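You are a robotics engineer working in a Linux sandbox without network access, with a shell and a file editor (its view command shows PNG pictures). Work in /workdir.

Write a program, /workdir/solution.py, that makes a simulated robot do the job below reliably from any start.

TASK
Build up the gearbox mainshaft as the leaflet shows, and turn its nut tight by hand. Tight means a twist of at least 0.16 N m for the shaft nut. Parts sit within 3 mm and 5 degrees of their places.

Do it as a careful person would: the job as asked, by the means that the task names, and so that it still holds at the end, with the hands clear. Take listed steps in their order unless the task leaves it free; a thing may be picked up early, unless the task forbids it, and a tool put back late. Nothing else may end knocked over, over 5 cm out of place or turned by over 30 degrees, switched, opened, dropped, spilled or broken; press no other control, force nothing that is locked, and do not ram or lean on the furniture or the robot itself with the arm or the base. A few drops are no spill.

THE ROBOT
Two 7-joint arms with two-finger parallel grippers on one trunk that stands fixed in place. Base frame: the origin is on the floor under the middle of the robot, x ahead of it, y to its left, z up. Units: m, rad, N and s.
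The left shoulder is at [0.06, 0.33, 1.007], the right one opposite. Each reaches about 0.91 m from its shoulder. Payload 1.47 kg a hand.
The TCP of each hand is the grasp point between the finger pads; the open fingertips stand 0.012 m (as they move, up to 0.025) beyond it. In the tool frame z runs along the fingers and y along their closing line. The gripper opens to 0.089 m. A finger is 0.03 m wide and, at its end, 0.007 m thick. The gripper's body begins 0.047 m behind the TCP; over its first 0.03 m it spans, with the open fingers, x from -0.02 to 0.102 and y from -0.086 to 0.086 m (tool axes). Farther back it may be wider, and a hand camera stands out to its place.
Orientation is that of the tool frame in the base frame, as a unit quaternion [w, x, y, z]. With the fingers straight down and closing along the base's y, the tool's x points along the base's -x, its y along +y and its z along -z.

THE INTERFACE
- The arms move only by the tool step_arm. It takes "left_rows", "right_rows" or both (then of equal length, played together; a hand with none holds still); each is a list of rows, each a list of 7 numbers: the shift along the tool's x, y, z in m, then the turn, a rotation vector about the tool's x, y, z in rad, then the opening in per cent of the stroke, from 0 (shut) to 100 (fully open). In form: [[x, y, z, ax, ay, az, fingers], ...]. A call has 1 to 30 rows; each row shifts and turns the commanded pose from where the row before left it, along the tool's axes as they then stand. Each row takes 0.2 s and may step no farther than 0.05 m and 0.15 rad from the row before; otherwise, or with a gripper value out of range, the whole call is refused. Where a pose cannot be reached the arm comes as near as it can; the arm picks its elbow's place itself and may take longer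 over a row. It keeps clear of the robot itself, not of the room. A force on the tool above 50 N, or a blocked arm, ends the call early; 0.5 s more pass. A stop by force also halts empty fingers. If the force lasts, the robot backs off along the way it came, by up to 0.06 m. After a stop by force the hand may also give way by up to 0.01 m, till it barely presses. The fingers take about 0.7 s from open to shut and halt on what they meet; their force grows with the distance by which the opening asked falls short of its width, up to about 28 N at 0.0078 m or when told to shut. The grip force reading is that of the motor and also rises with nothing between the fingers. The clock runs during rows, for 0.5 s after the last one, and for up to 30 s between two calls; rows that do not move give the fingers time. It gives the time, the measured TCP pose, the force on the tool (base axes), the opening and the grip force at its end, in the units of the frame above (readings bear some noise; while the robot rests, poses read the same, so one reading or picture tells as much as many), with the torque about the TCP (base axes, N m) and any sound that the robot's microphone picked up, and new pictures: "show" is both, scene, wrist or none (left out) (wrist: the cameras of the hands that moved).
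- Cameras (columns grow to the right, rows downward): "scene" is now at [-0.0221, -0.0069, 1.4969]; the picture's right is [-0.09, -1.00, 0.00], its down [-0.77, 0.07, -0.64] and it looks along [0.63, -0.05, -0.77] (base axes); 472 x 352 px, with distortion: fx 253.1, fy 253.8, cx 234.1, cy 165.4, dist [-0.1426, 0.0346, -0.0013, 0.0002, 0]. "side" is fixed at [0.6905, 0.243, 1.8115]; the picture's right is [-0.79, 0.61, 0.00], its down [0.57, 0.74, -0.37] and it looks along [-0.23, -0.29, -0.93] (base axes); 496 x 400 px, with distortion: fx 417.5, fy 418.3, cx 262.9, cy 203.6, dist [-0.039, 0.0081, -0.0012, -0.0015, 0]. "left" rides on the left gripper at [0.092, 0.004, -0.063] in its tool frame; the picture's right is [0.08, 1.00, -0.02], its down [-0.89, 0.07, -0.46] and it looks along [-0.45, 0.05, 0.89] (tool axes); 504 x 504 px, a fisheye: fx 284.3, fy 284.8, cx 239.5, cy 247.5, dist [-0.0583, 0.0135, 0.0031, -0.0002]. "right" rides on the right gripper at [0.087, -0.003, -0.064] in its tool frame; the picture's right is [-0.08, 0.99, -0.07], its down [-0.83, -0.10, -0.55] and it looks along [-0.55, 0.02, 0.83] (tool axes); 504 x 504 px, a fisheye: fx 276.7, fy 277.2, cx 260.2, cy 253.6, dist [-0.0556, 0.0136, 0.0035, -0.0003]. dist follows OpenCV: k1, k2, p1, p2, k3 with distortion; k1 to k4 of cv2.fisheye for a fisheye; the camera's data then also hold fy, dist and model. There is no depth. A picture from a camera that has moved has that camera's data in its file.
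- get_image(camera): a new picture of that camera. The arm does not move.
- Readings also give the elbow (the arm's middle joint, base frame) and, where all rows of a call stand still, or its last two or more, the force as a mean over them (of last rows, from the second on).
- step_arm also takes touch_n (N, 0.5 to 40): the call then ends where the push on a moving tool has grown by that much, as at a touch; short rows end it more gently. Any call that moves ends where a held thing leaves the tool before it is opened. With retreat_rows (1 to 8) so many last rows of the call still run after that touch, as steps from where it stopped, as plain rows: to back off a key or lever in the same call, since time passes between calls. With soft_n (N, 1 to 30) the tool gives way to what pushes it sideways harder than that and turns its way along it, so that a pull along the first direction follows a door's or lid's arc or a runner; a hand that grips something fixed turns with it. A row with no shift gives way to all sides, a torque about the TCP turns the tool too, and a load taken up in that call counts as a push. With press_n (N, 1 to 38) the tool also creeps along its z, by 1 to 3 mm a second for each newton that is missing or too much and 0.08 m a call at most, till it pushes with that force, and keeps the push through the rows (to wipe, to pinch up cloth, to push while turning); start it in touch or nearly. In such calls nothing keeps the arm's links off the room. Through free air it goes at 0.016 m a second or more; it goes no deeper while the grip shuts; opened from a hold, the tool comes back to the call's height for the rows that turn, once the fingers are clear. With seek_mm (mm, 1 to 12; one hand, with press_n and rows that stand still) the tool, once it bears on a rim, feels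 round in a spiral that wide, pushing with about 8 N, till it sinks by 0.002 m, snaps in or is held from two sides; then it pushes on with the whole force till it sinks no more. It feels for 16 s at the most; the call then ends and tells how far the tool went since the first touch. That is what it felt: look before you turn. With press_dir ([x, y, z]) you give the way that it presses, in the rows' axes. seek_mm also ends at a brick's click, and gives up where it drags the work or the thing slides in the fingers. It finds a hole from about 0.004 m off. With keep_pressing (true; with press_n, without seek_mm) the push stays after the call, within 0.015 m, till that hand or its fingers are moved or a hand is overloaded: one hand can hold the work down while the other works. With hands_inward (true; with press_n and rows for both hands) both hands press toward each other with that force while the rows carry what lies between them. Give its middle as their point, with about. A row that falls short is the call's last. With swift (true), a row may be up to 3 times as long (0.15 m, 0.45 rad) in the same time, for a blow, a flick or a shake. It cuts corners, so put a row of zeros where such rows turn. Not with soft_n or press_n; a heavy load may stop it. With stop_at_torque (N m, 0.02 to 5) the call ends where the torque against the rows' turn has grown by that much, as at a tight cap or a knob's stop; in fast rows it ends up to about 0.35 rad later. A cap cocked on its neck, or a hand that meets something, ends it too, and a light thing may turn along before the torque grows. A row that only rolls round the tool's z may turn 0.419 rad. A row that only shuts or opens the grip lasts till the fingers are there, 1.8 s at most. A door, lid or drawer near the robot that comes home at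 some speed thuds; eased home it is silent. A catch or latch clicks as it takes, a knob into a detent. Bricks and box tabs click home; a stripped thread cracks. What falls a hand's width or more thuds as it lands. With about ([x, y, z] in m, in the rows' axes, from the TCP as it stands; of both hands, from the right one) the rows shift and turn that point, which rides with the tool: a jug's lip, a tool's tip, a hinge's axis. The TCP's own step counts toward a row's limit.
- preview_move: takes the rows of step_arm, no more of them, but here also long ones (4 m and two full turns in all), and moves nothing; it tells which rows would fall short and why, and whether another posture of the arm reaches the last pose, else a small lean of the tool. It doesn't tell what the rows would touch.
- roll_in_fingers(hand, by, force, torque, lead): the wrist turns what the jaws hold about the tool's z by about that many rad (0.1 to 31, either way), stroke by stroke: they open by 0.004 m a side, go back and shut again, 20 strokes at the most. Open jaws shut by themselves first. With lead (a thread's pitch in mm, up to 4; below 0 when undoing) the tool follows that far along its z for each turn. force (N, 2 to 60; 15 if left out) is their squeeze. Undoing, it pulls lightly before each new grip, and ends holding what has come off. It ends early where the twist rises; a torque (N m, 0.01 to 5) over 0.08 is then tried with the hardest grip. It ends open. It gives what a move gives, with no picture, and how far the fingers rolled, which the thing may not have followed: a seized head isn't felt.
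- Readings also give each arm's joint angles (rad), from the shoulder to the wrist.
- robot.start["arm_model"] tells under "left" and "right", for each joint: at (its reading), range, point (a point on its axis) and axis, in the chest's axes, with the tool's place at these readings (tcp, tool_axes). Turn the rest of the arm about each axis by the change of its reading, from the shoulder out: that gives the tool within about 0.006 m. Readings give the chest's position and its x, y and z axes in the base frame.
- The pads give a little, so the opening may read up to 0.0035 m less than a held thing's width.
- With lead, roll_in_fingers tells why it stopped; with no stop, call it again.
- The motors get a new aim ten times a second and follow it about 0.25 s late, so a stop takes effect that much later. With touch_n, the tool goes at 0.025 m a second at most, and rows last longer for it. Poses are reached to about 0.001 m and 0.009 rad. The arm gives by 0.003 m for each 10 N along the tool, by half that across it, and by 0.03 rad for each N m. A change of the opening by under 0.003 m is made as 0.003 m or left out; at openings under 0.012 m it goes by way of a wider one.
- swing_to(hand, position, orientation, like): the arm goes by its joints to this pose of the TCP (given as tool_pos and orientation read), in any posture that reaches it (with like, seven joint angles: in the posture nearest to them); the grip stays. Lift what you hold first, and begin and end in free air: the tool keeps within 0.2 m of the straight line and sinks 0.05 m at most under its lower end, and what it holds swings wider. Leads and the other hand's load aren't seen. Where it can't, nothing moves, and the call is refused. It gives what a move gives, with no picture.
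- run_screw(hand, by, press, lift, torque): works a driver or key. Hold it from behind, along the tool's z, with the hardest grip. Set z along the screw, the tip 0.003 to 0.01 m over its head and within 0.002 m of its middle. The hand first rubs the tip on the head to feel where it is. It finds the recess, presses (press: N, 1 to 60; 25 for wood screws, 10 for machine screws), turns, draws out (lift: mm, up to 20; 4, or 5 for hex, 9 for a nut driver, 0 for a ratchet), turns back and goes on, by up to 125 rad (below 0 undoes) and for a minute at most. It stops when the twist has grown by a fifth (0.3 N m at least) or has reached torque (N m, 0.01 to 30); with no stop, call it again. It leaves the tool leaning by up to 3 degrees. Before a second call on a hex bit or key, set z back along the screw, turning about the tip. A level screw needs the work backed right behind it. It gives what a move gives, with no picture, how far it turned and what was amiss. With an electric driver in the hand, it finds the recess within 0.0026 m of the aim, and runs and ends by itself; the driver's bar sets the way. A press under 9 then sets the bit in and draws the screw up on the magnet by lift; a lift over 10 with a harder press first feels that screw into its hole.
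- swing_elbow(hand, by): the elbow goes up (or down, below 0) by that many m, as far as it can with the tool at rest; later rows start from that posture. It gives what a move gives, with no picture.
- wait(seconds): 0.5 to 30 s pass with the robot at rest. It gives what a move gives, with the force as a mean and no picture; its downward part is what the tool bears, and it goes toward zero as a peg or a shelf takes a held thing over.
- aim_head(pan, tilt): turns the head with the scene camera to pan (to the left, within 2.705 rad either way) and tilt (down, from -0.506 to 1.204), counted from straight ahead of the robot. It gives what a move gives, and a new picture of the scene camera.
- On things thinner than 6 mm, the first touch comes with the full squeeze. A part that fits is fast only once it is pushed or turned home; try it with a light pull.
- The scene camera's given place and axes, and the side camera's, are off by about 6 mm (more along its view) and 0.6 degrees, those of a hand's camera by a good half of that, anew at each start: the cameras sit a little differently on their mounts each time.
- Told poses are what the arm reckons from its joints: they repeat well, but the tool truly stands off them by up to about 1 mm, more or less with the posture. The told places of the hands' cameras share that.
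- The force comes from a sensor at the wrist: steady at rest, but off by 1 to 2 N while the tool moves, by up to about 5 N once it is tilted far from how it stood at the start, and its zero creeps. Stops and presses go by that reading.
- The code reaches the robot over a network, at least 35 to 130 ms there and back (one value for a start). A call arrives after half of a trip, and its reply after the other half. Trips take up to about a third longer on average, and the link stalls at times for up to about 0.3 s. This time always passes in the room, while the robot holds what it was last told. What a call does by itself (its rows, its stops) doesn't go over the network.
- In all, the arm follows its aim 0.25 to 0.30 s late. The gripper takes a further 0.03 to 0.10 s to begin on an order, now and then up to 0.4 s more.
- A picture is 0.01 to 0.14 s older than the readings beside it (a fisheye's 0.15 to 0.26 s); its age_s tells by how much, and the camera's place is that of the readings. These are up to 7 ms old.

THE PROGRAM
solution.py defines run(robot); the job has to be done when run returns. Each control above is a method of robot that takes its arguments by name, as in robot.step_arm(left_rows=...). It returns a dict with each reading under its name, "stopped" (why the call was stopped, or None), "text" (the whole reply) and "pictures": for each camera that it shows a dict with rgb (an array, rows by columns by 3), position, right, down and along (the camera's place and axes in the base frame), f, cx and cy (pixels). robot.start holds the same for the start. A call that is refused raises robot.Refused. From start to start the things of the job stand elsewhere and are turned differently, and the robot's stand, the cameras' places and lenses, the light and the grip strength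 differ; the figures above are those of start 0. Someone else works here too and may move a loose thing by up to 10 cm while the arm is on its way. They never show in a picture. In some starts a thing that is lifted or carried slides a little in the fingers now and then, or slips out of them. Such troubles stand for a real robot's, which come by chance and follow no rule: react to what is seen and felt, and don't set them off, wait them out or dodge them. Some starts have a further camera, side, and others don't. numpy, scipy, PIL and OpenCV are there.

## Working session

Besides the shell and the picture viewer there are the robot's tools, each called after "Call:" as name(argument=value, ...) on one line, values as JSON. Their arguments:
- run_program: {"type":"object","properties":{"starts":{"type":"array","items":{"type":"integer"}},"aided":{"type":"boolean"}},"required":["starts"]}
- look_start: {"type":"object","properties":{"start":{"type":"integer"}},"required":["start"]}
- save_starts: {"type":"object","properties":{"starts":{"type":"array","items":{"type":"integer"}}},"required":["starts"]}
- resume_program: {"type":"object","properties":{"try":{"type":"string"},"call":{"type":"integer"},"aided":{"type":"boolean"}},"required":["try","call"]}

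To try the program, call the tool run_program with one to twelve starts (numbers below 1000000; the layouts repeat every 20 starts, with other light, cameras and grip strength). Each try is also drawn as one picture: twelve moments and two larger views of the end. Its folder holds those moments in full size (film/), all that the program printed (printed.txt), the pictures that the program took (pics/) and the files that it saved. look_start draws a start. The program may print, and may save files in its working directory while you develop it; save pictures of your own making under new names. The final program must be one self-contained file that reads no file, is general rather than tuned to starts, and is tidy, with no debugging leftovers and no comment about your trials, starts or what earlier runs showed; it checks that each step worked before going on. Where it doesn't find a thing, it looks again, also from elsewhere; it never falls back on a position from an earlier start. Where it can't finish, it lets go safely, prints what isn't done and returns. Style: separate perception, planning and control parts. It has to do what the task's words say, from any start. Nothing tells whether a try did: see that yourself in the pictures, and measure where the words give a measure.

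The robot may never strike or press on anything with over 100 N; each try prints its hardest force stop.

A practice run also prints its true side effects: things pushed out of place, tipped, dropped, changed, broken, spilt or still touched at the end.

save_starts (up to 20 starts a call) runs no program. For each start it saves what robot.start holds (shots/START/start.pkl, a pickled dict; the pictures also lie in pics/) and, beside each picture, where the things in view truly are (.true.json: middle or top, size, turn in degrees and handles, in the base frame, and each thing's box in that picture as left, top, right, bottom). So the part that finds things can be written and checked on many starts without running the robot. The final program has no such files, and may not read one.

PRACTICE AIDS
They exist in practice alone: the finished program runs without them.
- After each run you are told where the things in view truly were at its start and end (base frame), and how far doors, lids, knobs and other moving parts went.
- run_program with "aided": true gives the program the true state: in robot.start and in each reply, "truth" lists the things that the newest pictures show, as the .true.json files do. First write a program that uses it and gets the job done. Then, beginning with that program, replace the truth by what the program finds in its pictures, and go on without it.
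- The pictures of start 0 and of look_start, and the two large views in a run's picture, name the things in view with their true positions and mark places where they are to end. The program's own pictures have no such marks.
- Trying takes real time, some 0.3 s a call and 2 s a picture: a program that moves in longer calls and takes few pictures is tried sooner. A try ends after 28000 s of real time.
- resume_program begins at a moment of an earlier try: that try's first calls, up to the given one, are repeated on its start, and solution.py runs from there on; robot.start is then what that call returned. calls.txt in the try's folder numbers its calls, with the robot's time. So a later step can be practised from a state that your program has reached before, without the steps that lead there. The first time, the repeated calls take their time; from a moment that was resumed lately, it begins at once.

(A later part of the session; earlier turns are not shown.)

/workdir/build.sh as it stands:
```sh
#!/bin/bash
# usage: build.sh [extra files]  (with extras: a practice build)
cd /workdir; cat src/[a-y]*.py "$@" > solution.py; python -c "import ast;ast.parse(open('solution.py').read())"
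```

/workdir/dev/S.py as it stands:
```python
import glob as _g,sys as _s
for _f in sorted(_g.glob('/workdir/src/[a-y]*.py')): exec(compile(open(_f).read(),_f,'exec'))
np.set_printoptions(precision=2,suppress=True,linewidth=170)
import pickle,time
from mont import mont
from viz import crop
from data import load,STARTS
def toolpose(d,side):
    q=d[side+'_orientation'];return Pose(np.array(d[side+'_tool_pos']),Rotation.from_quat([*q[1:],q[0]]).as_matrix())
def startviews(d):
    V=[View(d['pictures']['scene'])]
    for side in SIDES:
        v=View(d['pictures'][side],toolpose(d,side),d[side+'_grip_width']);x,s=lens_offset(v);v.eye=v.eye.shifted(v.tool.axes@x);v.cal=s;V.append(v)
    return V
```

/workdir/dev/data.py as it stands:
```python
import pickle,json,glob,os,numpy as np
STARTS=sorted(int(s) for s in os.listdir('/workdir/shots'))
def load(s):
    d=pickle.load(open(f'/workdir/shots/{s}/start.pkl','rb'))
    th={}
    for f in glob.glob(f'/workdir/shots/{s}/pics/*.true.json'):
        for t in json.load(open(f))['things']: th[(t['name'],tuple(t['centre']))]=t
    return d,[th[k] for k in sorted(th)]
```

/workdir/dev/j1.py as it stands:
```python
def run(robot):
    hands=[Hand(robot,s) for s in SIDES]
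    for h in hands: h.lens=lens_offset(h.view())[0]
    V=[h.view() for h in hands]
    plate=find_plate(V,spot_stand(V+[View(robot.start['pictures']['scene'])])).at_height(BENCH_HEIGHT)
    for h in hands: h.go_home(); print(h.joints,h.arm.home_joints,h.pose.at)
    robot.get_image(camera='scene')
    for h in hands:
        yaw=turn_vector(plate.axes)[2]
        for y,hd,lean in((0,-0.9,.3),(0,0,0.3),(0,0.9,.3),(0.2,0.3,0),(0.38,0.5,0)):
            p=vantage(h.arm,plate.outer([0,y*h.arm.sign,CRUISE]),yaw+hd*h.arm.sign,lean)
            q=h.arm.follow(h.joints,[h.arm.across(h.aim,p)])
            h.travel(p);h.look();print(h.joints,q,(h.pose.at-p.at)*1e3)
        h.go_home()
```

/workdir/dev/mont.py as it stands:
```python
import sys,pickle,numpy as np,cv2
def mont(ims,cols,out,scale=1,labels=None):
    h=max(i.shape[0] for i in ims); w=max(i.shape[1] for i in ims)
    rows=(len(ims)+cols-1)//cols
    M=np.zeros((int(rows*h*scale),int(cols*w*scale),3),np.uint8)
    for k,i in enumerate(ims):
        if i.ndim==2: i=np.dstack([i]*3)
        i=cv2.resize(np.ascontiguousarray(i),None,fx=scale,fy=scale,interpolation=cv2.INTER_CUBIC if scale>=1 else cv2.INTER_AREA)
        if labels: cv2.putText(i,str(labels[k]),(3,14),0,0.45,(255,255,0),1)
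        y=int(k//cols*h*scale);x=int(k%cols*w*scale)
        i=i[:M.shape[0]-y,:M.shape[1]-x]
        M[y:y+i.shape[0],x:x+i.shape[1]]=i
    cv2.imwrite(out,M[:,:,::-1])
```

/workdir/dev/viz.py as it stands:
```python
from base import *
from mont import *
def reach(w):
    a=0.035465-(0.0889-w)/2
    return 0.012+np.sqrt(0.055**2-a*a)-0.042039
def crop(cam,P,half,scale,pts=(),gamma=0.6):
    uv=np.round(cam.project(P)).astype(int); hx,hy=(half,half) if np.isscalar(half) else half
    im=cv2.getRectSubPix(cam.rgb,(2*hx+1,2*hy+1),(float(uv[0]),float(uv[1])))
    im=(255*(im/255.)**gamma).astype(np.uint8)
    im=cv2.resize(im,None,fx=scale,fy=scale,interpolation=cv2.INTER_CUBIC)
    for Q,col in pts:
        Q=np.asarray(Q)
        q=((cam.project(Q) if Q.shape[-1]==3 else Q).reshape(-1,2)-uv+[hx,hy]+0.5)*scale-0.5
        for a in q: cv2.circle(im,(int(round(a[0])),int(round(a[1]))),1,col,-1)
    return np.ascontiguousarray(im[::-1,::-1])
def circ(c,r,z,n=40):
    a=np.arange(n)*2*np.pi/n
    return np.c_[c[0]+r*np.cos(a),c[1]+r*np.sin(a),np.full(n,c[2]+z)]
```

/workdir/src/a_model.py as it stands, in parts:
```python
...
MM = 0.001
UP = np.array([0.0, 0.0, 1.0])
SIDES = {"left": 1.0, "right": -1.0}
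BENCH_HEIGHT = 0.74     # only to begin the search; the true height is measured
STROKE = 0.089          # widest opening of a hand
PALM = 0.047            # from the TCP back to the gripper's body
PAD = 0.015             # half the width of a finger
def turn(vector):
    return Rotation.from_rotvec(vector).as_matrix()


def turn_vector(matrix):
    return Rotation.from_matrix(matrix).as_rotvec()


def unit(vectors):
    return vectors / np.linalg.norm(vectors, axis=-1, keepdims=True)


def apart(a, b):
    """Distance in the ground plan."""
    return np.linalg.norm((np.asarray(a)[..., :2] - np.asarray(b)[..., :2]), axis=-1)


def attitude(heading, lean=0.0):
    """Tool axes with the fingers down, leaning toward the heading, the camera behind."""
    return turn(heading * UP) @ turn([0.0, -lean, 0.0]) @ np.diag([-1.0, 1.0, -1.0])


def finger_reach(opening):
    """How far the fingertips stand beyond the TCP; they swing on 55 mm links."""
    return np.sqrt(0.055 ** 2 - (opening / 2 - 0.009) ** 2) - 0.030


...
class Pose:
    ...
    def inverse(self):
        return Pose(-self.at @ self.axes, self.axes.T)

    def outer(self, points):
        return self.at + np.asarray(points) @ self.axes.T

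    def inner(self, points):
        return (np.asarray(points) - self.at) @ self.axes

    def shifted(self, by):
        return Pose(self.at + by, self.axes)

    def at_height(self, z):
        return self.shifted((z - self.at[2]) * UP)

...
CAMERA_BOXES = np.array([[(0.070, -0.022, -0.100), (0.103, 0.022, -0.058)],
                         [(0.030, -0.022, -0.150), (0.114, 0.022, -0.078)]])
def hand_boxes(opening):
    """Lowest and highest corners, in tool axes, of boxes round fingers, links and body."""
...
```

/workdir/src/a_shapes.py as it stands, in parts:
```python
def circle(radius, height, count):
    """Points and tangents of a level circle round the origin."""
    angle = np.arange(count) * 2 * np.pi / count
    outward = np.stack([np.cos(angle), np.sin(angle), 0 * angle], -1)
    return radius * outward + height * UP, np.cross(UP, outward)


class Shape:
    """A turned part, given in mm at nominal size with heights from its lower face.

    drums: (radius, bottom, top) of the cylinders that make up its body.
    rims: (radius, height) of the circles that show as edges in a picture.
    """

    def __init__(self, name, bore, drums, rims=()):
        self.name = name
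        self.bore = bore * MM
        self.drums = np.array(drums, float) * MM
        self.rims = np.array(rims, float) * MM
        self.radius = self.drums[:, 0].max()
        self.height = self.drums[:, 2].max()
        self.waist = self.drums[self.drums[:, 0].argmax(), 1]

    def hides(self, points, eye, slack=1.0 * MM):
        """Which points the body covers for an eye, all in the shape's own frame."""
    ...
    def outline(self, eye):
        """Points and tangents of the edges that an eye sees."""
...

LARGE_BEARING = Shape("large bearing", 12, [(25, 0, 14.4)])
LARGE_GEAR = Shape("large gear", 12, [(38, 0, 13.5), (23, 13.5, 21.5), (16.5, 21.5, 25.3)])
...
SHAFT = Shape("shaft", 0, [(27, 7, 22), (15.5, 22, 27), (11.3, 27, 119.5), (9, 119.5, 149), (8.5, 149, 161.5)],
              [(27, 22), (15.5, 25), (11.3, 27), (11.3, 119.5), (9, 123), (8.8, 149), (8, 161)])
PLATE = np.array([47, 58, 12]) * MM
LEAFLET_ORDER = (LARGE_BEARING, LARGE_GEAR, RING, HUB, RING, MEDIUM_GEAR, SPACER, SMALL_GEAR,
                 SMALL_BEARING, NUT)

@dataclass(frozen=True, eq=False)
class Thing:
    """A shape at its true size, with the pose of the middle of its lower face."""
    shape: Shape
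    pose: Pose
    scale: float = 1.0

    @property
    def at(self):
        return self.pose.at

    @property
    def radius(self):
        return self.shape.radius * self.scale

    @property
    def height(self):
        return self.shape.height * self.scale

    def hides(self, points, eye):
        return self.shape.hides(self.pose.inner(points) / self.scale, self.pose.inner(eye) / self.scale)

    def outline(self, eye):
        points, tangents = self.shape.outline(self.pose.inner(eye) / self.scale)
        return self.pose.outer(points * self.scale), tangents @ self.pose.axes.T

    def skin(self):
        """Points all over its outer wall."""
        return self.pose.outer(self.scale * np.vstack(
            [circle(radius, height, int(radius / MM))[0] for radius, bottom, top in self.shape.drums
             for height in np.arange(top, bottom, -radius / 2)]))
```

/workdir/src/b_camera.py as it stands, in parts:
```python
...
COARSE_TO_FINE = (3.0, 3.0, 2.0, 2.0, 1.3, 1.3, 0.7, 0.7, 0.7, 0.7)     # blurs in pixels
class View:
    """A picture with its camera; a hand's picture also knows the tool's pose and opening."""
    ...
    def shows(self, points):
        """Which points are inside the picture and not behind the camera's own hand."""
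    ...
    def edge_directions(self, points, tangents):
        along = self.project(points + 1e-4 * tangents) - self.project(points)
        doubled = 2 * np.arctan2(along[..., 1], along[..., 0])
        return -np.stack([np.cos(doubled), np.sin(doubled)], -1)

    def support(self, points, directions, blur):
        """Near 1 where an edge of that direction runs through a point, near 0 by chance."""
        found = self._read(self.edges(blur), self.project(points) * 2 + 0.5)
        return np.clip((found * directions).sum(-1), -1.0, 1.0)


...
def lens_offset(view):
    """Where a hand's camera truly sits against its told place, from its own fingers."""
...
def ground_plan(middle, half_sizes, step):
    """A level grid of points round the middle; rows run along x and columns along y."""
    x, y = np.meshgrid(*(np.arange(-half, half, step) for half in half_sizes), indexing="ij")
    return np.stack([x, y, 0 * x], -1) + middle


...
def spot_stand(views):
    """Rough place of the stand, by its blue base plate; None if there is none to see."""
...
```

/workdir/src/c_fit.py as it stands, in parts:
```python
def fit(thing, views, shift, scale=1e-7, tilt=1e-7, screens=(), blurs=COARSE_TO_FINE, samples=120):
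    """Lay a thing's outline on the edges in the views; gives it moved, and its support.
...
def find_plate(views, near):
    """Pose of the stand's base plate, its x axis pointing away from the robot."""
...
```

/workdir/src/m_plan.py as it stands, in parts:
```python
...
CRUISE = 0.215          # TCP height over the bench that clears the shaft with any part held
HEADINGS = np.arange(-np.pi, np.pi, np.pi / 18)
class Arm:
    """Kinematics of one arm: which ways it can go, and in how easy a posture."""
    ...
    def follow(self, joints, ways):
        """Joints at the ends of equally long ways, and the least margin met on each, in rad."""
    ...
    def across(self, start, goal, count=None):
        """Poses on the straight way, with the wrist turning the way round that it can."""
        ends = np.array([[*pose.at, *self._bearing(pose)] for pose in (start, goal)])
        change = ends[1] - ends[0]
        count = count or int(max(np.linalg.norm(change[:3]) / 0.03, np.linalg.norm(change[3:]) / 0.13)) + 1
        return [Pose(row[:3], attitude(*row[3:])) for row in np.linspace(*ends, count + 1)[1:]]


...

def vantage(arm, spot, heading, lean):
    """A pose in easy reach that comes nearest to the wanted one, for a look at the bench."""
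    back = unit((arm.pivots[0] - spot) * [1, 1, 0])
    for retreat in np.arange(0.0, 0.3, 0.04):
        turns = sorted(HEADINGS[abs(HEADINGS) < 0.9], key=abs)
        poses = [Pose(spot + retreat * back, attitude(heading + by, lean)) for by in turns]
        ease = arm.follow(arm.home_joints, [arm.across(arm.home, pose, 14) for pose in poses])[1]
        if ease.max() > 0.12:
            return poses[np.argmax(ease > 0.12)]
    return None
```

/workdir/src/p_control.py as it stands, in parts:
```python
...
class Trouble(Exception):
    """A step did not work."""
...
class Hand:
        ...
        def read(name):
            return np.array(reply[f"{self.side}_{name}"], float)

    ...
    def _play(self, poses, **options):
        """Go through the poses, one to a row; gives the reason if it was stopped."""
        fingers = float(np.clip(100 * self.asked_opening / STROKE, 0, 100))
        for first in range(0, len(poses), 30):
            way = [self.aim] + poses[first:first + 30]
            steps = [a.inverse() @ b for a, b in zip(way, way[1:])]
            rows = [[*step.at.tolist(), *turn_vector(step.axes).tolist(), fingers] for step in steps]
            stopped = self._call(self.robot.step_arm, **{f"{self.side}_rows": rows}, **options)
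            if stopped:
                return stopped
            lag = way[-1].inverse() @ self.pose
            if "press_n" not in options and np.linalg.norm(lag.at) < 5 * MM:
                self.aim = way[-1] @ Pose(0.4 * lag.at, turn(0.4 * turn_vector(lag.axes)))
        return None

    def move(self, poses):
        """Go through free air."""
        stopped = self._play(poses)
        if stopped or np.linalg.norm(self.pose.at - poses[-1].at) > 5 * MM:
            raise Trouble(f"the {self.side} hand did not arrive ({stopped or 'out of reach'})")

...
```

```bash
cd /workdir && python - <<'E'
s=open('src/m_plan.py').read()
i=s.index('def vantage')
s=s[:i]+'''def vantage(arm, joints, start, spot, twist, lean):
    """A pose for a look at the bench: at the spot, or as near to it as the arm gets with ease."""
    outward = unit((spot - arm.pivots[0]) * [1, 1, 0])
    axes = attitude(np.arctan2(outward[1], outward[0]) + arm.sign * twist, lean)
    poses = [Pose(spot - retreat * outward, axes) for retreat in np.arange(0.0, 0.3, 0.02)]
    ease = arm.follow(joints, [arm.across(start, pose, 14) for pose in poses])[1]
    return poses[np.argmax(np.minimum(ease, 0.05).round(2))]


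'''
open('src/m_plan.py','w').write(s)
s=open('src/p_control.py').read()
s=s.replace('''            lag = way[-1].inverse() @ self.pose
            if "press_n" not in options and np.linalg.norm(lag.at) < 5 * MM:
                self.aim = way[-1] @ Pose(0.4 * lag.at, turn(0.4 * turn_vector(lag.axes)))
''','''            if "press_n" not in options:
                lag = way[-1].inverse() @ self.pose
                twist = turn_vector(lag.axes)
                if np.linalg.norm(lag.at) > 6 * MM or np.linalg.norm(twist) > 0.04:
                    return "out of reach"
                self.aim = way[-1] @ Pose(0.4 * lag.at, turn(0.4 * twist))
''').replace('''        if stopped or np.linalg.norm(self.pose.at - poses[-1].at) > 5 * MM:
            raise Trouble(f"the {self.side} hand did not arrive ({stopped or 'out of reach'})")''','''        if stopped:
            raise Trouble(f"the {self.side} hand did not arrive ({stopped})")''')
open('src/p_control.py','w').write(s)
s=open('dev/j1.py').read()
s=s.replace("((0,-0.9,.3),(0,0,0.3),(0,0.9,.3),(0.2,0.3,0),(0.38,0.5,0))","((0.40,0.5,0),(0.22,0.5,0),(0,0.5,.3),(0,1.2,0.15),(0,1.9,0))")
s=s.replace("vantage(h.arm,plate.outer([0,y*h.arm.sign,CRUISE]),yaw+hd*h.arm.sign,lean)","vantage(h.arm,h.joints,h.aim,plate.outer([0,y*h.arm.sign,CRUISE]),hd,lean)")
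open('dev/j1.py','w').write(s)
E
./build.sh dev/j1.py dev/debug.py
```

```text
(no output)
```

Call:
run_program(starts=[0,2,3], aided=true)

```text
start 0: the program ran to its end; ended at 50 s after 29 calls; force stops 0; side effects: none; picture: runs/010_start0/film.png
truly, at the start (base frame, m): large bearing middle [0.573, 0.292, 0.748], turned 165.0 degrees; large gear middle [0.566, -0.267, 0.754], turned 69.0 degrees; synchro hub middle [0.524, -0.015, 0.753], turned 173.0 degrees; medium gear middle [0.642, -0.419, 0.752], turned 76.0 degrees; bronze spacer middle [0.57, 0.058, 0.747], turned 49.0 degrees; small gear middle [0.453, 0.114, 0.748], turned 10.0 degrees; small bearing middle [0.66, -0.205, 0.747], turned 107.0 degrees; synchro ring middle [0.486, -0.131, 0.745], turned 129.0 degrees; synchro ring middle [0.643, -0.309, 0.745], turned -148.0 degrees; shaft nut middle [0.726, 0.189, 0.748], turned -156.0 degrees
truly, at the end (base frame, m): large bearing middle [0.573, 0.292, 0.748], turned 165.0 degrees; large gear middle [0.566, -0.267, 0.754], turned 69.0 degrees; synchro hub middle [0.524, -0.015, 0.753], turned 173.0 degrees; medium gear middle [0.642, -0.419, 0.752], turned 76.0 degrees; bronze spacer middle [0.57, 0.058, 0.747], turned 49.0 degrees; small gear middle [0.453, 0.114, 0.748], turned 10.0 degrees; small bearing middle [0.66, -0.205, 0.747], turned 107.0 degrees; synchro ring middle [0.486, -0.131, 0.745], turned 129.0 degrees; synchro ring middle [0.643, -0.309, 0.745], turned -148.0 degrees; shaft nut middle [0.726, 0.189, 0.748], turned -156.0 degrees
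[-0.04 -0.6  -0.14  2.31 -0.08  1.43 -2.38] [-0.06 -0.59 -0.12  2.3  -0.07  1.43 -2.4 ] [0.36 0.4  1.06]
[-0.04 -0.59 -0.14  2.3  -0.08  1.43 -2.38] [-0.06 -0.59 -0.12  2.3  -0.07  1.43 -2.4 ] [ 0.36 -0.4   1.06]
[ 0.14  0.28 -0.06  1.71  0.02  1.15 -2.66] (array([[ 0.13,  0.28, -0.05,  1.71,  0.01,  1.14, -2.65]]), array([0.2])) [-0.5 -0.2  0.6]
[ 0.31  0.44  0.1   1.49 -0.04  1.22 -2.61] (array([[ 0.33,  0.44,  0.08,  1.49, -0.04,  1.21, -2.62]]), array([0.2])) [-0.6 -0.8  0.2]
[ 0.62  0.68  0.17  1.21 -0.3   1.02 -2.46] (array([[ 0.63,  0.68,  0.14,  1.21, -0.29,  1.02, -2.47]]), array([0.26])) [-0.2 -0.4  0.6]
[ 0.7   0.82  0.07  0.9  -0.2   1.38 -1.85] (array([[ 0.7 ,  0.83,  0.06,  0.88, -0.19,  1.39, -1.85]]), array([0.23])) [-0.39  0.17 -0.2 ]
[ 0.7   0.77 -0.04  0.96  0.03  1.41 -1.25] (array([[ 0.68,  0.78,  0.02,  0.95, -0.01,  1.41, -1.24]]), array([0.18])) [-0.38  0.34  0.  ]
[-0.1   0.39 -0.27  1.58  0.11  1.19 -2.72] (array([[-0.1 ,  0.4 , -0.28,  1.57,  0.12,  1.19, -2.71]]), array([0.14])) [-0.   1.6  0.8]
[ 0.09  0.28 -0.12  1.72  0.03  1.15 -2.66] (array([[ 0.11,  0.28, -0.14,  1.73,  0.04,  1.14, -2.67]]), array([0.14])) [-0.5  0.2  0.7]
[ 0.35  0.24  0.06  1.86 -0.23  0.81 -2.45] (array([[ 0.38,  0.23,  0.04,  1.87, -0.23,  0.79, -2.46]]), array([0.21])) [0.3 0.4 0.6]
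[ 0.46  0.37 -0.05  1.61 -0.14  1.11 -1.84] (array([[ 0.43,  0.37, -0.01,  1.6 , -0.15,  1.12, -1.83]]), array([0.52])) [ 0.2 -0.6 -0.1]
[ 0.46  0.41 -0.11  1.54  0.04  1.19 -1.27] (array([[ 0.47,  0.42, -0.12,  1.53,  0.05,  1.2 , -1.27]]), array([0.85])) [-0.4  0.2 -0.4]
calls 30 clock 50.3 cpu 2

start 2: the program ran to its end; ended at 48 s after 29 calls; force stops 0; side effects: none; picture: runs/010_start2/film.png
truly, at the start (base frame, m): large bearing middle [0.413, 0.243, 0.75], turned -164.0 degrees; large gear middle [0.504, 0.253, 0.755], turned 167.0 degrees; synchro hub middle [0.564, -0.009, 0.754], turned -38.0 degrees; medium gear middle [0.373, 0.354, 0.753], turned 113.0 degrees; bronze spacer middle [0.556, -0.277, 0.748], turned 110.0 degrees; small gear middle [0.51, -0.099, 0.749], turned 103.0 degrees; small bearing middle [0.422, 0.067, 0.748], turned -116.0 degrees; synchro ring middle [0.434, -0.024, 0.746], turned 61.0 degrees; synchro ring middle [0.45, 0.357, 0.746], turned -53.0 degrees; shaft nut middle [0.628, -0.179, 0.749], turned 132.0 degrees
truly, at the end (base frame, m): large bearing middle [0.413, 0.243, 0.75], turned -164.0 degrees; large gear middle [0.504, 0.253, 0.755], turned 167.0 degrees; synchro hub middle [0.564, -0.009, 0.754], turned -38.0 degrees; medium gear middle [0.373, 0.354, 0.753], turned 113.0 degrees; bronze spacer middle [0.556, -0.277, 0.748], turned 110.0 degrees; small gear middle [0.51, -0.099, 0.749], turned 103.0 degrees; small bearing middle [0.422, 0.067, 0.748], turned -116.0 degrees; synchro ring middle [0.434, -0.024, 0.746], turned 61.0 degrees; synchro ring middle [0.45, 0.357, 0.746], turned -53.0 degrees; shaft nut middle [0.628, -0.179, 0.749], turned 132.0 degrees
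[-0.04 -0.59 -0.14  2.3  -0.08  1.43 -2.38] [-0.06 -0.59 -0.12  2.3  -0.07  1.43 -2.4 ] [0.36 0.4  1.06]
[-0.04 -0.59 -0.14  2.3  -0.08  1.43 -2.38] [-0.06 -0.59 -0.12  2.3  -0.07  1.43 -2.4 ] [ 0.36 -0.4   1.06]
[-0.06 -0.19 -0.33  2.27 -0.07  1.05 -2.59] (array([[-0.07, -0.19, -0.32,  2.27, -0.07,  1.05, -2.59]]), array([0.26])) [-0.68 -0.25 -0.2 ]
[ 0.17 -0.18 -0.12  2.27 -0.02  1.05 -2.62] (array([[ 0.16, -0.18, -0.11,  2.26, -0.02,  1.05, -2.62]]), array([0.23])) [-0.36 -0.63  0.2 ]
[ 0.38 -0.02  0.15  2.19 -0.23  0.73 -2.44] (array([[ 0.37, -0.02,  0.15,  2.19, -0.23,  0.73, -2.44]]), array([0.25])) [0.4 0.1 0.1]
[ 0.39  0.11  0.15  1.96 -0.18  1.03 -1.79] (array([[ 0.39,  0.11,  0.15,  1.96, -0.18,  1.03, -1.79]]), array([0.49])) [ 0.4 -0.1  0. ]
[ 0.38  0.14  0.11  1.91 -0.02  1.09 -1.22] (array([[ 0.38,  0.14,  0.1 ,  1.9 , -0.02,  1.1 , -1.23]]), array([0.76])) [ 0.1 -0.1  0.5]
[ 0.13  0.2  -0.08  1.83  0.02  1.11 -2.65] (array([[ 0.13,  0.2 , -0.07,  1.83,  0.01,  1.11, -2.65]]), array([0.2])) [-0.52  0.15  1.  ]
[ 0.31  0.23  0.1   1.79 -0.02  1.13 -2.63] (array([[ 0.33,  0.23,  0.09,  1.79, -0.02,  1.12, -2.63]]), array([0.2])) [-0.84  0.13  1.2 ]
[ 0.58  0.35  0.25  1.71 -0.32  0.86 -2.41] (array([[ 0.6 ,  0.35,  0.23,  1.71, -0.31,  0.85, -2.41]]), array([0.25])) [ 0.2 -0.1  0.5]
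[ 0.68  0.5   0.16  1.42 -0.24  1.19 -1.79] (array([[ 0.69,  0.5 ,  0.15,  1.42, -0.23,  1.19, -1.79]]), array([0.56])) [-0.1 -0.5  0.1]
[ 0.72  0.54  0.06  1.34 -0.03  1.26 -1.23] (array([[ 0.69,  0.55,  0.09,  1.33, -0.05,  1.27, -1.21]]), array([0.67])) [-0.2 -0.1  0.1]
calls 30 clock 47.5 cpu 2

start 3: the program ran to its end; ended at 52 s after 29 calls; force stops 0; side effects: none; picture: runs/010_start3/film.png
truly, at the start (base frame, m): large bearing middle [0.596, 0.321, 0.751], turned 146.0 degrees; large gear middle [0.662, 0.003, 0.756], turned 103.0 degrees; synchro hub middle [0.633, 0.217, 0.756], turned -44.0 degrees; medium gear middle [0.722, -0.208, 0.754], turned -123.0 degrees; bronze spacer middle [0.682, -0.094, 0.749], turned 64.0 degrees; small gear middle [0.735, 0.449, 0.75], turned 147.0 degrees; small bearing middle [0.488, 0.218, 0.749], turned -77.0 degrees; synchro ring middle [0.52, 0.024, 0.747], turned -46.0 degrees; synchro ring middle [0.549, -0.196, 0.747], turned -68.0 degrees; shaft nut middle [0.529, 0.385, 0.75], turned 160.0 degrees
truly, at the end (base frame, m): large bearing middle [0.596, 0.321, 0.751], turned 146.0 degrees; large gear middle [0.662, 0.003, 0.756], turned 103.0 degrees; synchro hub middle [0.633, 0.217, 0.756], turned -44.0 degrees; medium gear middle [0.722, -0.208, 0.754], turned -123.0 degrees; bronze spacer middle [0.682, -0.094, 0.749], turned 64.0 degrees; small gear middle [0.735, 0.449, 0.75], turned 147.0 degrees; small bearing middle [0.488, 0.218, 0.749], turned -77.0 degrees; synchro ring middle [0.52, 0.024, 0.747], turned -46.0 degrees; synchro ring middle [0.549, -0.196, 0.747], turned -68.0 degrees; shaft nut middle [0.529, 0.385, 0.75], turned 160.0 degrees
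[-0.04 -0.59 -0.14  2.3  -0.07  1.43 -2.39] [-0.06 -0.59 -0.12  2.3  -0.07  1.43 -2.4 ] [0.36 0.4  1.06]
[-0.04 -0.59 -0.14  2.3  -0.08  1.43 -2.39] [-0.06 -0.59 -0.12  2.3  -0.07  1.43 -2.4 ] [ 0.36 -0.4   1.06]
[-0.06  0.15 -0.3   1.89  0.05  1.1  -2.68] (array([[-0.06,  0.16, -0.29,  1.89,  0.05,  1.1 , -2.68]]), array([0.17])) [-0.3   0.98  0.4 ]
[ 0.12  0.18 -0.11  1.86  0.02  1.1  -2.65] (array([[ 0.13,  0.18, -0.13,  1.86,  0.03,  1.11, -2.66]]), array([0.18])) [-0.28  0.32  0.2 ]
[ 0.36  0.29  0.06  1.79 -0.23  0.81 -2.46] (array([[ 0.38,  0.29,  0.04,  1.78, -0.23,  0.82, -2.46]]), array([0.22])) [-0.8 -0.2  0. ]
[ 0.43  0.44 -0.01  1.51 -0.15  1.15 -1.83] (array([[ 0.44,  0.44, -0.02,  1.5 , -0.15,  1.15, -1.84]]), array([0.51])) [-0.8  0.2 -0.3]
[ 0.46  0.5  -0.12  1.41  0.06  1.24 -1.28] (array([[ 0.44,  0.49, -0.08,  1.42,  0.04,  1.24, -1.27]]), array([0.76])) [0.8 0.3 0.2]
[ 0.09  0.66 -0.04  1.14  0.02  1.33 -2.65] (array([[ 0.1 ,  0.67, -0.04,  1.13,  0.03,  1.34, -2.65]]), array([0.2])) [ 0.5  -1.38  0.2 ]
[ 0.3   0.67  0.08  1.13 -0.05  1.34 -2.62] (array([[ 0.31,  0.67,  0.06,  1.13, -0.04,  1.34, -2.62]]), array([0.2])) [ 0.08 -0.32  0.6 ]
[ 0.64  0.7   0.1   1.17 -0.25  1.03 -2.49] (array([[ 0.63,  0.7 ,  0.12,  1.17, -0.27,  1.03, -2.48]]), array([0.25])) [ 0.1 -0.1 -0.2]
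[ 0.7   0.86  0.01  0.82 -0.15  1.41 -1.87] (array([[ 0.71,  0.87, -0.01,  0.81, -0.14,  1.41, -1.88]]), array([0.16])) [-0.27 -0.67 -0.4 ]
[ 0.67  0.81 -0.03  0.89  0.02  1.44 -1.25] (array([[ 0.68,  0.82, -0.04,  0.89,  0.03,  1.44, -1.25]]), array([0.1])) [-0.34 -0.05  0.3 ]
calls 30 clock 51.4 cpu 2
```

```bash
cd /workdir/dev && cat >> S.py <<'E'
import os
SHAPES={s.name:s for s in LEAFLET_ORDER}
NOM={'large bearing':50.4,'large gear':75.95,'synchro ring':50.4,'synchro hub':56.25,'medium gear':55.55,'bronze spacer':33.9,'small gear':44.95,'small bearing':40.7,'shaft nut':34.15}
def runlog(name):
    return pickle.load(open(_g.glob(f'/workdir/runs/{name}/log.pkl')[0],'rb'))
def logviews(L):
    d=L[0][2];lens={s:lens_offset(View(d['pictures'][s],toolpose(d,s),d[s+'_grip_width']))[0] for s in SIDES};V=[]
    for i,(n,kw,r) in enumerate(L):
        for s in SIDES:
            if i and s in (r.get('pictures') or {}) and s+'_tool_pos' in r:
                v=View(r['pictures'][s],toolpose(r,s),r[s+'_grip_width']);v.eye=v.eye.shifted(v.tool.axes@lens[s]);v.side=s;v.truth=r.get('truth');v.call=i;V.append(v)
    return V
def things(T):
    T=[t for t in T if t['name'] in NOM]
    k=sum(t['size'][0] for t in T)*1e3/sum(NOM[t['name']] for t in T)
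    z=np.mean([t['centre'][2]-SHAPES[t['name']].height*k/2 for t in T])
    return [Thing(SHAPES[t['name']],Pose(np.array([*t['centre'][:2],z])),k) for t in T]
def show(v,th,half=None,size=300,pts=True,gamma=0.7):
    c=th.pose.outer([0,0,th.height/2]);half=int(280*(half or max(th.radius,th.height/2)*1.35)/np.linalg.norm(c-v.eye.at))
    return crop(v,c,half,size/(2*half+1),[(th.outline(v.eye.at)[0],(255,0,0))] if pts else [],gamma)
def old_views():
    L=pickle.load(open('/workdir/runs/006_start0/log.pkl','rb'));d,T=load(0);V=[]
    lens={s:lens_offset(View(d['pictures'][s],toolpose(d,s),d[s+'_grip_width']))[0] for s in SIDES}
    for l in L:
        v=View(l[1],Pose(l[2],l[3]),l[5]);v.eye=v.eye.shifted(l[3]@lens[l[4]]);v.side=l[4];v.tag=l[0];V.append(v)
    return V
def hough(pairs,rs,zs,blur=0.7,n=48):
    H=np.zeros((len(zs),len(rs)));W=H+0
    U,T=circle(1,0,n)
    P=rs[None,:,None,None]*U+zs[:,None,None,None]*UP
    for th,v in pairs:
        Q=th.pose.outer(P*th.scale);seen=v.shows(Q)&~th.hides(Q,v.eye.at)
        H+=(v.support(Q,v.edge_directions(Q,T),blur)*seen).sum(-1);W+=seen.sum(-1)
    return H/(W+0.05*n*len(pairs)),W/n/len(pairs)
def houghpic(H,rs,zs,k):
    im=cv2.applyColorMap(np.clip(H*330,0,255).astype(np.uint8)[::-1],cv2.COLORMAP_INFERNO)[...,::-1]
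    im=cv2.resize(im,None,fx=k,fy=k,interpolation=cv2.INTER_NEAREST)
    for i,r in enumerate(rs*1e3):
        if abs(r/5-round(r/5))<1e-3: im[::4,i*k+k//2]=200;cv2.putText(im,'%d'%round(r),(i*k,im.shape[0]-4),0,.4,(0,255,0))
    for i,z in enumerate(zs[::-1]*1e3):
        if abs(z/5-round(z/5))<1e-3: im[i*k+k//2,::4]=200;cv2.putText(im,'%d'%round(z),(0,i*k),0,.4,(0,255,0))
    return im
def peaks(H,W,rs,zs,th=0.25):
    from scipy.ndimage import maximum_filter
    return [(round(rs[j]*1e3,2).item(),round(zs[i]*1e3,2).item(),round(H[i,j],2).item(),round(W[i,j],1).item()) for i,j in zip(*np.nonzero((H==maximum_filter(H,7))&(H>th)))]
E
cat > t15.py <<'E'
from S import *
pairs=[];ims=[]
for name,s in(('010_start0',0),('010_start2',2),('010_start3',3),('009_start1',1),('old',0)):
    V=logviews(runlog(name)) if name!='old' else [v for v in old_views() if v.tag=='shaft']
    d,T=load(s);P=things(T)
    pl=find_plate(V,spot_stand(V));sh=Thing(SHAFT,Pose(pl.at).at_height(BENCH_HEIGHT))
    t=time.time()
    a,sa=fit(sh,V,[.004,.004,.007],0.02,blurs=(6,6,4,4)+COARSE_TO_FINE);a,sa=fit(a,V,[.001,.001,.001],0.01)
    print(name,pl.at*1e3,a.at*1e3,round(a.scale,3),round(sa,2),'true',P[0].at[2],P[0].scale,time.time()-t)
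    for side in SIDES:
        vs=[v for v in V if v.side==side]
        b,sb=fit(a,vs,[.001,.001,.001],0.005);print('   ',side,b.at*1e3,round(b.scale,3),round(sb,2))
        vs=[v for v in vs if apart(v.eye.at,b.at)<0.2]
        pairs+=[(Thing(SHAFT,b.pose.at_height(P[0].at[2]),P[0].scale),v) for v in vs]
        ims.append(show(vs[0],b,size=450))
rs=np.arange(4,32,0.25)*MM
hs=[]
for z0,z1 in((5,40),(110,140),(140,170)):
    zs=np.arange(z0,z1,0.25)*MM;H,W=hough(pairs,rs,zs);hs.append(houghpic(H,rs,zs,4));print(peaks(H,W,rs,zs))
mont(hs+ims[:5],4,'a.png')
E
python t15.py
```

```text
010_start0 [ 613. -117.  746.] [ 613.71 -117.18  736.32] 1.013 0.5 true 0.7412658378158937 0.9905612503805948 2.124268054962158
    left [ 614.96 -116.71  736.42] 1.015 0.55
    right [ 613.49 -117.14  736.13] 1.015 0.54
010_start2 [513.  97. 746.] [513.65  96.75 736.32] 1.034 0.55 true 0.7423201359991881 0.996650766264082 2.071197271347046
    left [513.63  96.66 736.99] 1.03 0.56
    right [513.5   96.85 735.34] 1.041 0.54
010_start3 [625. 108. 746.] [624.19 108.03 739.03] 1.042 0.54 true 0.7432830305490714 1.0149193139145438 2.118359088897705
    left [624.18 108.27 738.04] 1.046 0.52
    right [624.41 107.81 738.92] 1.041 0.56
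009_start1 [547.  43. 746.] [551.34  43.56 728.86] 1.022 0.53 true 0.7333353699380899 0.994620927636253 2.119577646255493
    left [551.48  43.4  729.43] 1.019 0.53
    right [551.28  43.72 728.07] 1.026 0.54
old [ 613. -117.  746.] [ 613.69 -117.26  737.99] 1.017 0.41 true 0.7412658378158937 0.9905612503805948 3.8479180335998535
    left [ 613.51 -116.93  739.14] 1.009 0.4
    right [ 613.4  -117.49  735.49] 1.021 0.44
[(25.75, 5.0, 0.41, 0.3), (29.0, 6.75, 0.43, 0.6), (29.25, 8.0, 0.43, 0.6), (28.0, 15.5, 0.49, 0.7), (28.5, 17.25, 0.48, 0.8), (15.5, 21.25, 0.62, 0.6), (16.25, 24.5, 0.59, 0.7), (11.75, 26.75, 0.59, 0.6), (14.5, 34.75, 0.33, 0.7)]
[(10.5, 116.25, 0.4, 0.5), (12.0, 119.75, 0.48, 0.7), (9.5, 123.5, 0.56, 0.7)]
[(8.5, 145.5, 0.42, 0.6), (8.5, 160.25, 0.51, 1.0)]
```

View /workdir/dev/a.png

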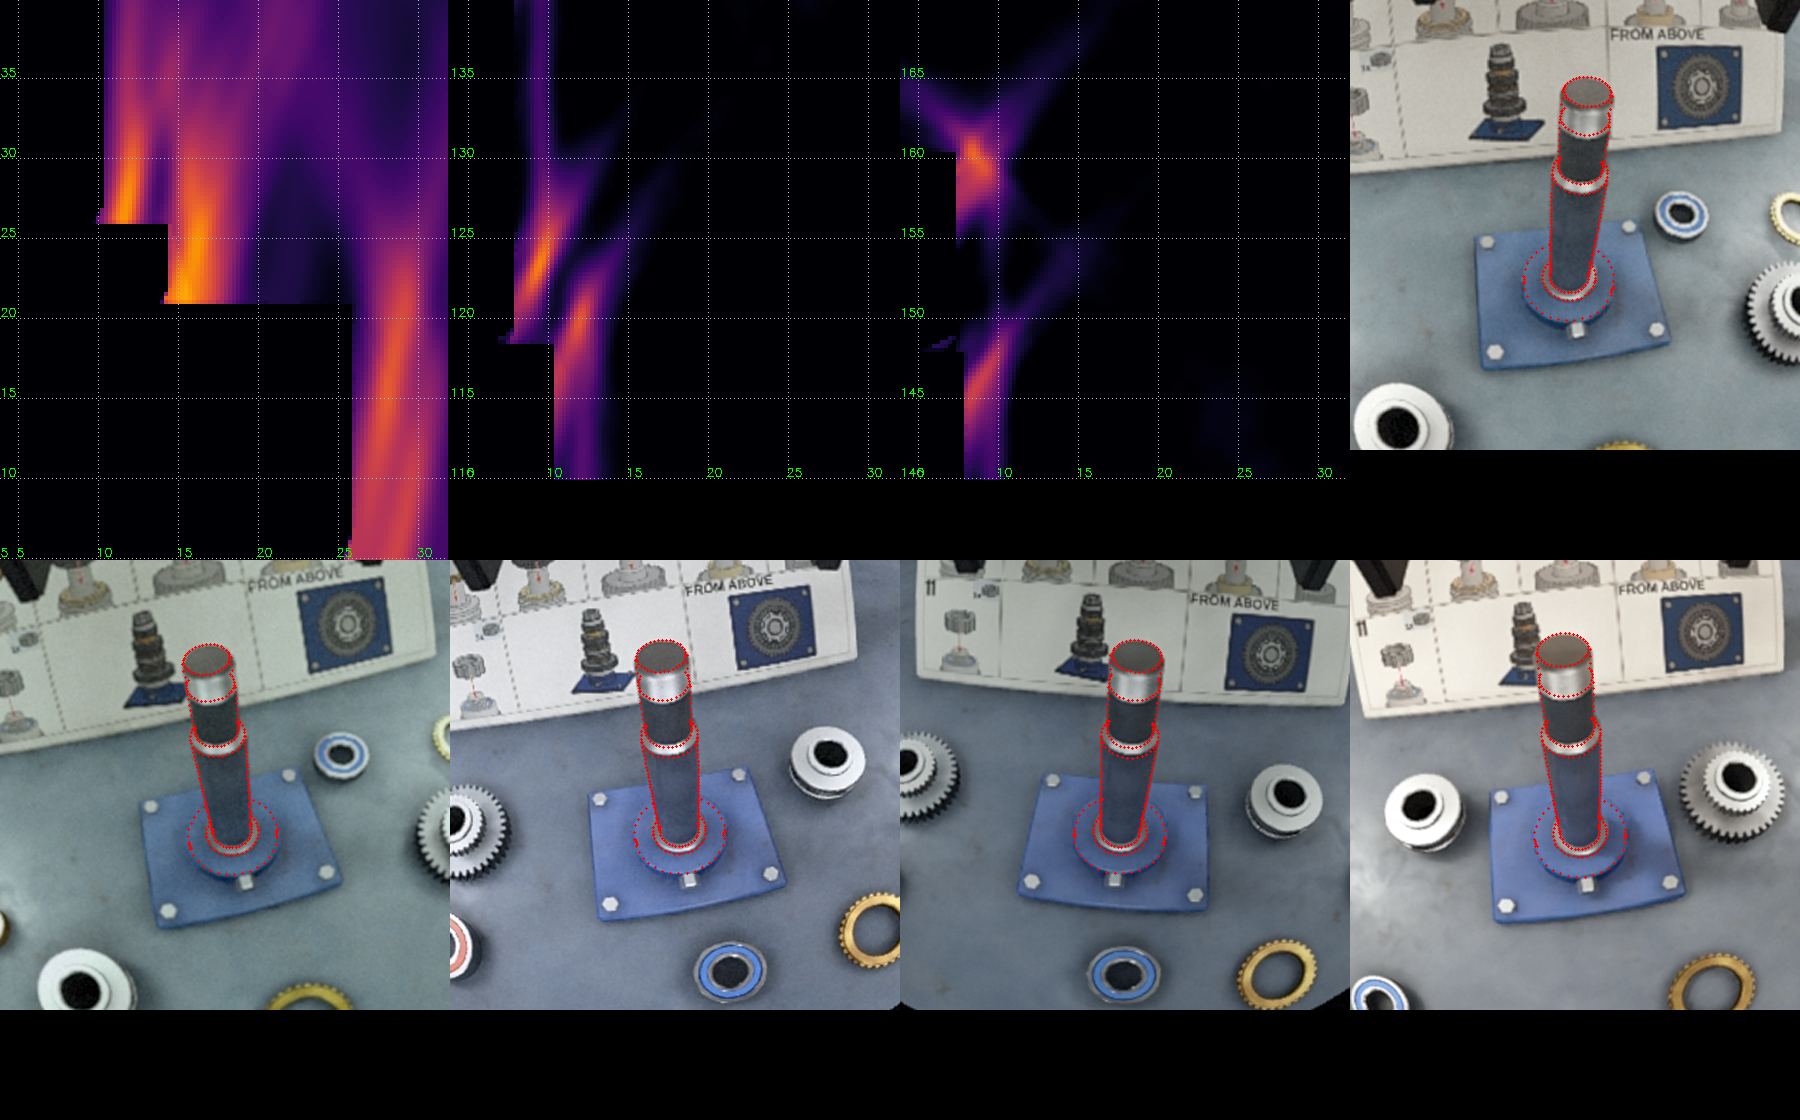

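```bash
cd /workdir && python - <<'E'
s=open('src/a_shapes.py').read()
i=s.index('LARGE_BEARING = ');j=s.index('PLATE = ')
s=s[:i]+'''LARGE_BEARING = Shape("large bearing", 12, 1, [(25, 0, 14.4)])
LARGE_GEAR = Shape("large gear", 12, 1, [(38, 0, 13.5), (23, 13.5, 21.5), (16.5, 21.5, 25.3)])
RING = Shape("synchro ring", 17.7, 0.5, [(25, 0, 4), (23.5, 4, 7.9)])
HUB = Shape("synchro hub", 12, 1.5, [(16.5, 0, 4), (28, 4, 7.5), (25, 7.5, 16.5), (28, 16.5, 20), (16.5, 20, 23.9)])
MEDIUM_GEAR = Shape("medium gear", 12, 7, [(16.5, 0, 4), (23, 4, 8), (27.7, 8, 21.4)])
SPACER = Shape("bronze spacer", 12, 1.5, [(16.8, 0, 11.6)])
SMALL_GEAR = Shape("small gear", 9.5, 1.5, [(22.3, 0, 13.5)])
SMALL_BEARING = Shape("small bearing", 9.5, 1.5, [(20.2, 0, 11.6)])
NUT = Shape("shaft nut", 9.5, 3, [(17, 0, 12.6)])
SHAFT = Shape("shaft", 0, 0, [(28.5, 7, 23), (16, 23, 27), (11.8, 27, 120), (9.3, 120, 147), (9, 147, 160.3)],
              [(28.8, 22.5), (16.4, 26.2), (11.8, 27), (11.9, 119.8), (9.4, 123.5), (9.1, 146.7), (8.5, 160.2)])
COLLAR = 27 * MM        # over the bench: the seat of the first part
BOSS = 3.9 * MM         # a synchro ring sinks this far over the boss of the part below it
'''+s[j:]
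s=s.replace('''name, bore, drums, rims=()):''','''name, bore, hold, drums, rims=()):''').replace("        self.bore = bore * MM\n","        self.bore, self.hold = bore * MM, hold * MM\n").replace("        self.waist = self.drums[self.drums[:, 0].argmax(), 1]\n","")
s=s.replace("    drums: (radius","    bore: radius of its hole.  hold: height of the fingertips when they grip it.\n    drums: (radius")
s+='''@dataclass
class Bench:
    """What is known of the workplace."""
    plate: Pose
    leaflet: Pose
    shaft: Thing
    loose: list = field(default_factory=list)
    stack: list = field(default_factory=list)

    @property
    def height(self):
        return self.shaft.at[2]

    def seated(self, shape):
        """The shape as it would sit on top of the stack."""
        rise = COLLAR + sum(part.shape.height for part in self.stack if part.shape is not RING)
        rise -= BOSS if shape is RING else 0.0
        return Thing(shape, self.shaft.pose.shifted(rise * self.shaft.scale * UP), self.shaft.scale)

    def obstacles(self, without=None):
        """Points on everything that stands up from the bench."""
        plate = ground_plan(PLATE[2] * UP, PLATE[:2] + 2 * MM, 7 * MM).reshape(-1, 3)
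        sheet = ground_plan([0.18, 0.0, 0.0], (0.18, 0.27), 15 * MM).reshape(-1, 3) @ turn([0, -0.94, 0]).T
        things = [thing for thing in (self.shaft, *self.stack, *self.loose) if thing is not without]
        return np.vstack([self.plate.outer(plate), self.leaflet.outer(sheet), *(t.skin() for t in things)])


'''
open('src/a_shapes.py','w').write(s)

s=open('src/m_plan.py').read()
s+='''LEANS = (0.0, 0.3, 0.63)
SPARE = 14 * MM         # how much wider than a part the fingers open for it


def grasp(part, heading, lean):
    """The tool's pose that holds a part.  At full lean the shaft passes in front of the palm."""
    reach = finger_reach(2 * part.radius - MM)
    past_palm = 16 * MM + 35 * MM * np.cos(lean) - (PALM + reach) * np.sin(lean)
    ahead = np.interp(lean, LEANS, [PAD, min(0.6 * part.height, 9 * MM), max(past_palm, 2 * MM)])
    corner = part.at + turn(heading * UP) @ [-ahead, 0.0, part.shape.hold]
    axes = attitude(heading, lean)
    return Pose(corner - axes @ [PAD, 0.0, reach], axes)


def clearance(tool, opening, obstacles):
    """Least distance between the hand and any of the points, counted up to 20 mm."""
    boxes = np.vstack([hand_boxes(min(opening, STROKE)), CAMERA_BOXES])
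    points = tool.inner(obstacles)
    points = points[((points > boxes.min((0, 1)) - 20 * MM) & (points < boxes.max((0, 1)) + 20 * MM)).all(1), None]
    outside = np.maximum(np.maximum(boxes[:, 0] - points, points - boxes[:, 1]), 0.0)
    return np.linalg.norm(outside, axis=-1).min(initial=20 * MM)


@dataclass(frozen=True)
class Carry:
    """How one hand takes a part and brings it to its target."""
    side: str
    lean: float
    pick_heading: float
    put_heading: float
    target: Thing
    cost: float


def easy_grasps(arm, part, lean, obstacles, cruise, count=8):
    """The best ways for an arm to stand at a part: cost, heading, pose above it, joints there."""
    options = []
    for heading in HEADINGS:
        tool = grasp(part, heading, lean)
        room = clearance(tool, 2 * part.radius + SPARE, obstacles)
        if room > 2.5 * MM:
            options.append((heading, tool, room))
    if not options:
        return []
    above = [tool.at_height(cruise) for _, tool, _ in options]
    joints, ease = arm.follow(arm.home_joints, [arm.across(arm.home, pose, 14) for pose in above])
    down = [arm.across(pose, tool, 4) for pose, (_, tool, _) in zip(above, options)]
    ease = np.minimum(ease, arm.follow(joints, down)[1])
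    rated = [(max(0.0, 1 - room / (10 * MM)) + max(0.0, 1 - e / 0.15) + 0.05 * abs(q[6] - arm.home_joints[6]),
              heading, pose, q)
             for (heading, _, room), pose, q, e in zip(options, above, joints, ease) if e > 0]
    return sorted(rated, key=lambda option: option[0])[:count]


def plan_carry(arms, bench, part, target):
    """The best way to bring a part to its target in one grip; None if there is none."""
    cruise = bench.height + CRUISE
    obstacles = bench.obstacles(without=part)
    beneath = (apart(obstacles, target.at) < 45 * MM) & (obstacles[:, 2] < target.at[2] + 5 * MM)
    onto_shaft = apart(target.at, bench.shaft.at) < 5 * MM
    carries = []
    for arm, lean in itertools.product(arms, LEANS[:1] if onto_shaft and part.shape is NUT else LEANS):
        if any(carry.cost < lean for carry in carries):
            continue
        puts = easy_grasps(arm, target, lean, obstacles[~(beneath & onto_shaft)], cruise)
        pairs = list(itertools.product(easy_grasps(arm, part, lean, obstacles, cruise) if puts else [], puts))
        if pairs:
            ways = [arm.across(pick[2], put[2], 14) + arm.across(put[2], grasp(target, put[1], lean), 4)
                    for pick, put in pairs]
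            joints, ease = arm.follow([pick[3] for pick, _ in pairs], ways)
            carries += [Carry(arm.side, lean, pick[1], put[1], target,
                              lean + pick[0] + put[0] + max(0.0, 1 - e / 0.15) + 0.1 * abs(q[6] - pick[3][6]))
                        for (pick, put), q, e in zip(pairs, joints, ease) if e > 0]
    return min(carries, key=lambda carry: carry.cost, default=None)


def free_spots(bench, part):
    """Places on the bench where the part could lie, the roomiest and most central first."""
    spots = bench.plate.outer(ground_plan([-0.05, 0.0, 0.0], (0.09, 0.33), 0.03).reshape(-1, 3))
    room = apart(spots[:, None], bench.obstacles(without=part)[None]).min(1) - part.radius
    order = np.argsort(0.1 * abs(spots[:, 1]) - np.minimum(room, 0.04))
    return [Thing(part.shape, Pose(spots[i]), part.scale) for i in order if room[i] > 15 * MM]


def plan_step(arms, bench, part):
    """A carry to the shaft, or else to a spot from which one can go on to the shaft."""
    seat = bench.seated(part.shape)
    direct = plan_carry(arms, bench, part, seat)
    if direct:
        return direct
    without = replace(bench, loose=[other for other in bench.loose if other is not part])
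    for spot in free_spots(bench, part)[:12]:
        carry = plan_carry(arms, without, spot, seat) and plan_carry(arms, bench, part, spot)
        if carry:
            return carry
    return None


'''
open('src/m_plan.py','w').write(s)
E
cd dev; cat > t16.py <<'E'
from S import *
st=pickle.load(open('stands.pkl','rb'))
for s in range(20):
    d,T=load(s);P=things(T);x,y,yaw=st[s];z=P[0].at[2]
    pl=Pose(np.array([x,y,z]),turn(yaw*UP));b=Bench(pl,pl@Pose(np.array([0.095,0,0])),Thing(SHAFT,Pose(pl.at),P[0].scale),P)
    arms=[Arm(d,s_) for s_ in SIDES];out=[];t=time.time()
    for sh in LEAFLET_ORDER:
        p=[p for p in b.loose if p.shape is sh][0]
        c=plan_step(arms,b,p)
        out.append('NONE%s'%pl.inner(p.at) if c is None else '%s%s%d:%.1f'%('*' if c.target.at[2]<z+.01 else '',c.side[0],c.lean*10,c.cost-c.lean))
        b.loose.remove(p);b.stack.append(b.seated(sh))
    print(s,' '.join(out),round(time.time()-t,1))
E
python t16.py
```

```text
0 l6:0.5 l6:0.6 l6:0.3 l6:0.3 r6:0.2 r0:0.3 r0:0.0 r0:0.0 r0:0.3 *l0:0.7 3.1
1 r6:0.6 r6:0.6 l6:0.6 l6:0.4 *l0:0.2 r0:0.3 r0:0.0 l0:0.0 r0:0.0 l0:0.0 2.9
2 r6:0.5 r6:0.6 r6:0.3 l6:0.8 r6:0.3 r3:0.1 r0:0.0 l0:0.0 r0:0.0 r0:0.1 2.7
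3 l6:0.7 l6:1.0 r6:0.3 *l0:0.1 r6:0.3 r3:0.2 r3:0.0 *l3:0.5 l0:0.0 l0:0.0 3.4
4 r6:0.9 l6:0.7 r6:0.3 l6:0.4 r6:0.3 NONE[0.08 0.04 0.  ] l3:0.0 l0:0.0 l3:0.0 l0:0.0 10.6
5 l6:0.6 r6:0.5 r6:0.3 l6:0.3 r6:0.1 r0:0.2 r6:0.2 l0:0.2 r0:0.0 r0:0.0 2.6
6 l6:0.7 r6:0.6 l6:0.4 *l0:0.7 r6:0.3 l3:0.2 r3:0.0 l0:0.2 l0:0.0 l0:0.0 3.0
7 l6:0.6 r6:0.7 r6:0.4 r6:0.4 r6:0.1 l0:0.3 r0:0.0 r0:0.3 l0:0.0 l0:0.0 2.6
8 r6:0.6 l6:0.6 r6:0.3 r6:0.4 r6:0.1 r0:0.2 r0:0.0 r0:0.0 r0:0.0 r0:0.2 2.6
9 *l6:0.4 r6:0.6 r6:0.4 l6:0.3 l6:0.1 r0:0.2 l0:0.0 r0:0.0 r0:0.0 l0:0.4 3.3
10 r6:0.7 l6:0.6 r6:0.5 r6:0.5 l6:0.4 r0:0.6 l3:0.0 r0:0.2 l0:0.0 r0:0.0 3.0
11 l6:0.6 l6:0.6 l6:0.4 l6:0.3 r6:1.2 r3:0.2 r0:0.0 r0:0.0 l6:0.2 r0:0.0 3.0
12 l6:0.6 l6:0.6 r6:1.3 r6:0.4 *l3:0.7 r0:0.5 l0:0.0 l0:0.0 l0:0.0 r0:0.0 3.1
13 r6:0.7 r6:0.6 l6:0.4 r6:0.6 r6:0.3 l0:0.6 r0:0.0 l0:0.0 r0:0.0 *l3:0.4 3.4
14 l6:0.6 l6:0.5 l6:0.3 l6:1.0 r6:0.2 r3:0.2 r0:0.0 l0:0.0 l0:0.0 *l6:0.8 2.9
15 l6:0.6 l6:0.6 r6:0.4 l6:0.4 l6:0.3 r3:0.3 r0:0.0 NONE[ 0.16 -0.29  0.  ] r0:0.0 *l0:0.0 9.8
16 r6:0.6 r6:1.2 l6:0.3 l6:0.3 r6:0.7 r0:0.3 l6:0.4 r6:1.0 r0:0.0 r0:0.0 2.6
17 r6:0.6 l6:0.6 l6:0.3 l6:0.3 *r0:0.7 l3:0.0 l3:0.0 r0:0.6 l3:0.0 r0:0.0 3.2
18 r6:0.6 l6:1.8 r6:0.5 r6:0.4 l6:0.3 l0:0.5 l0:0.6 l0:0.0 r0:0.2 r0:0.0 2.7
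19 l6:0.7 l6:0.6 r6:0.4 l6:0.5 l6:0.3 r0:0.6 l0:0.0 r0:0.0 r0:0.0 r0:0.0 2.7
```

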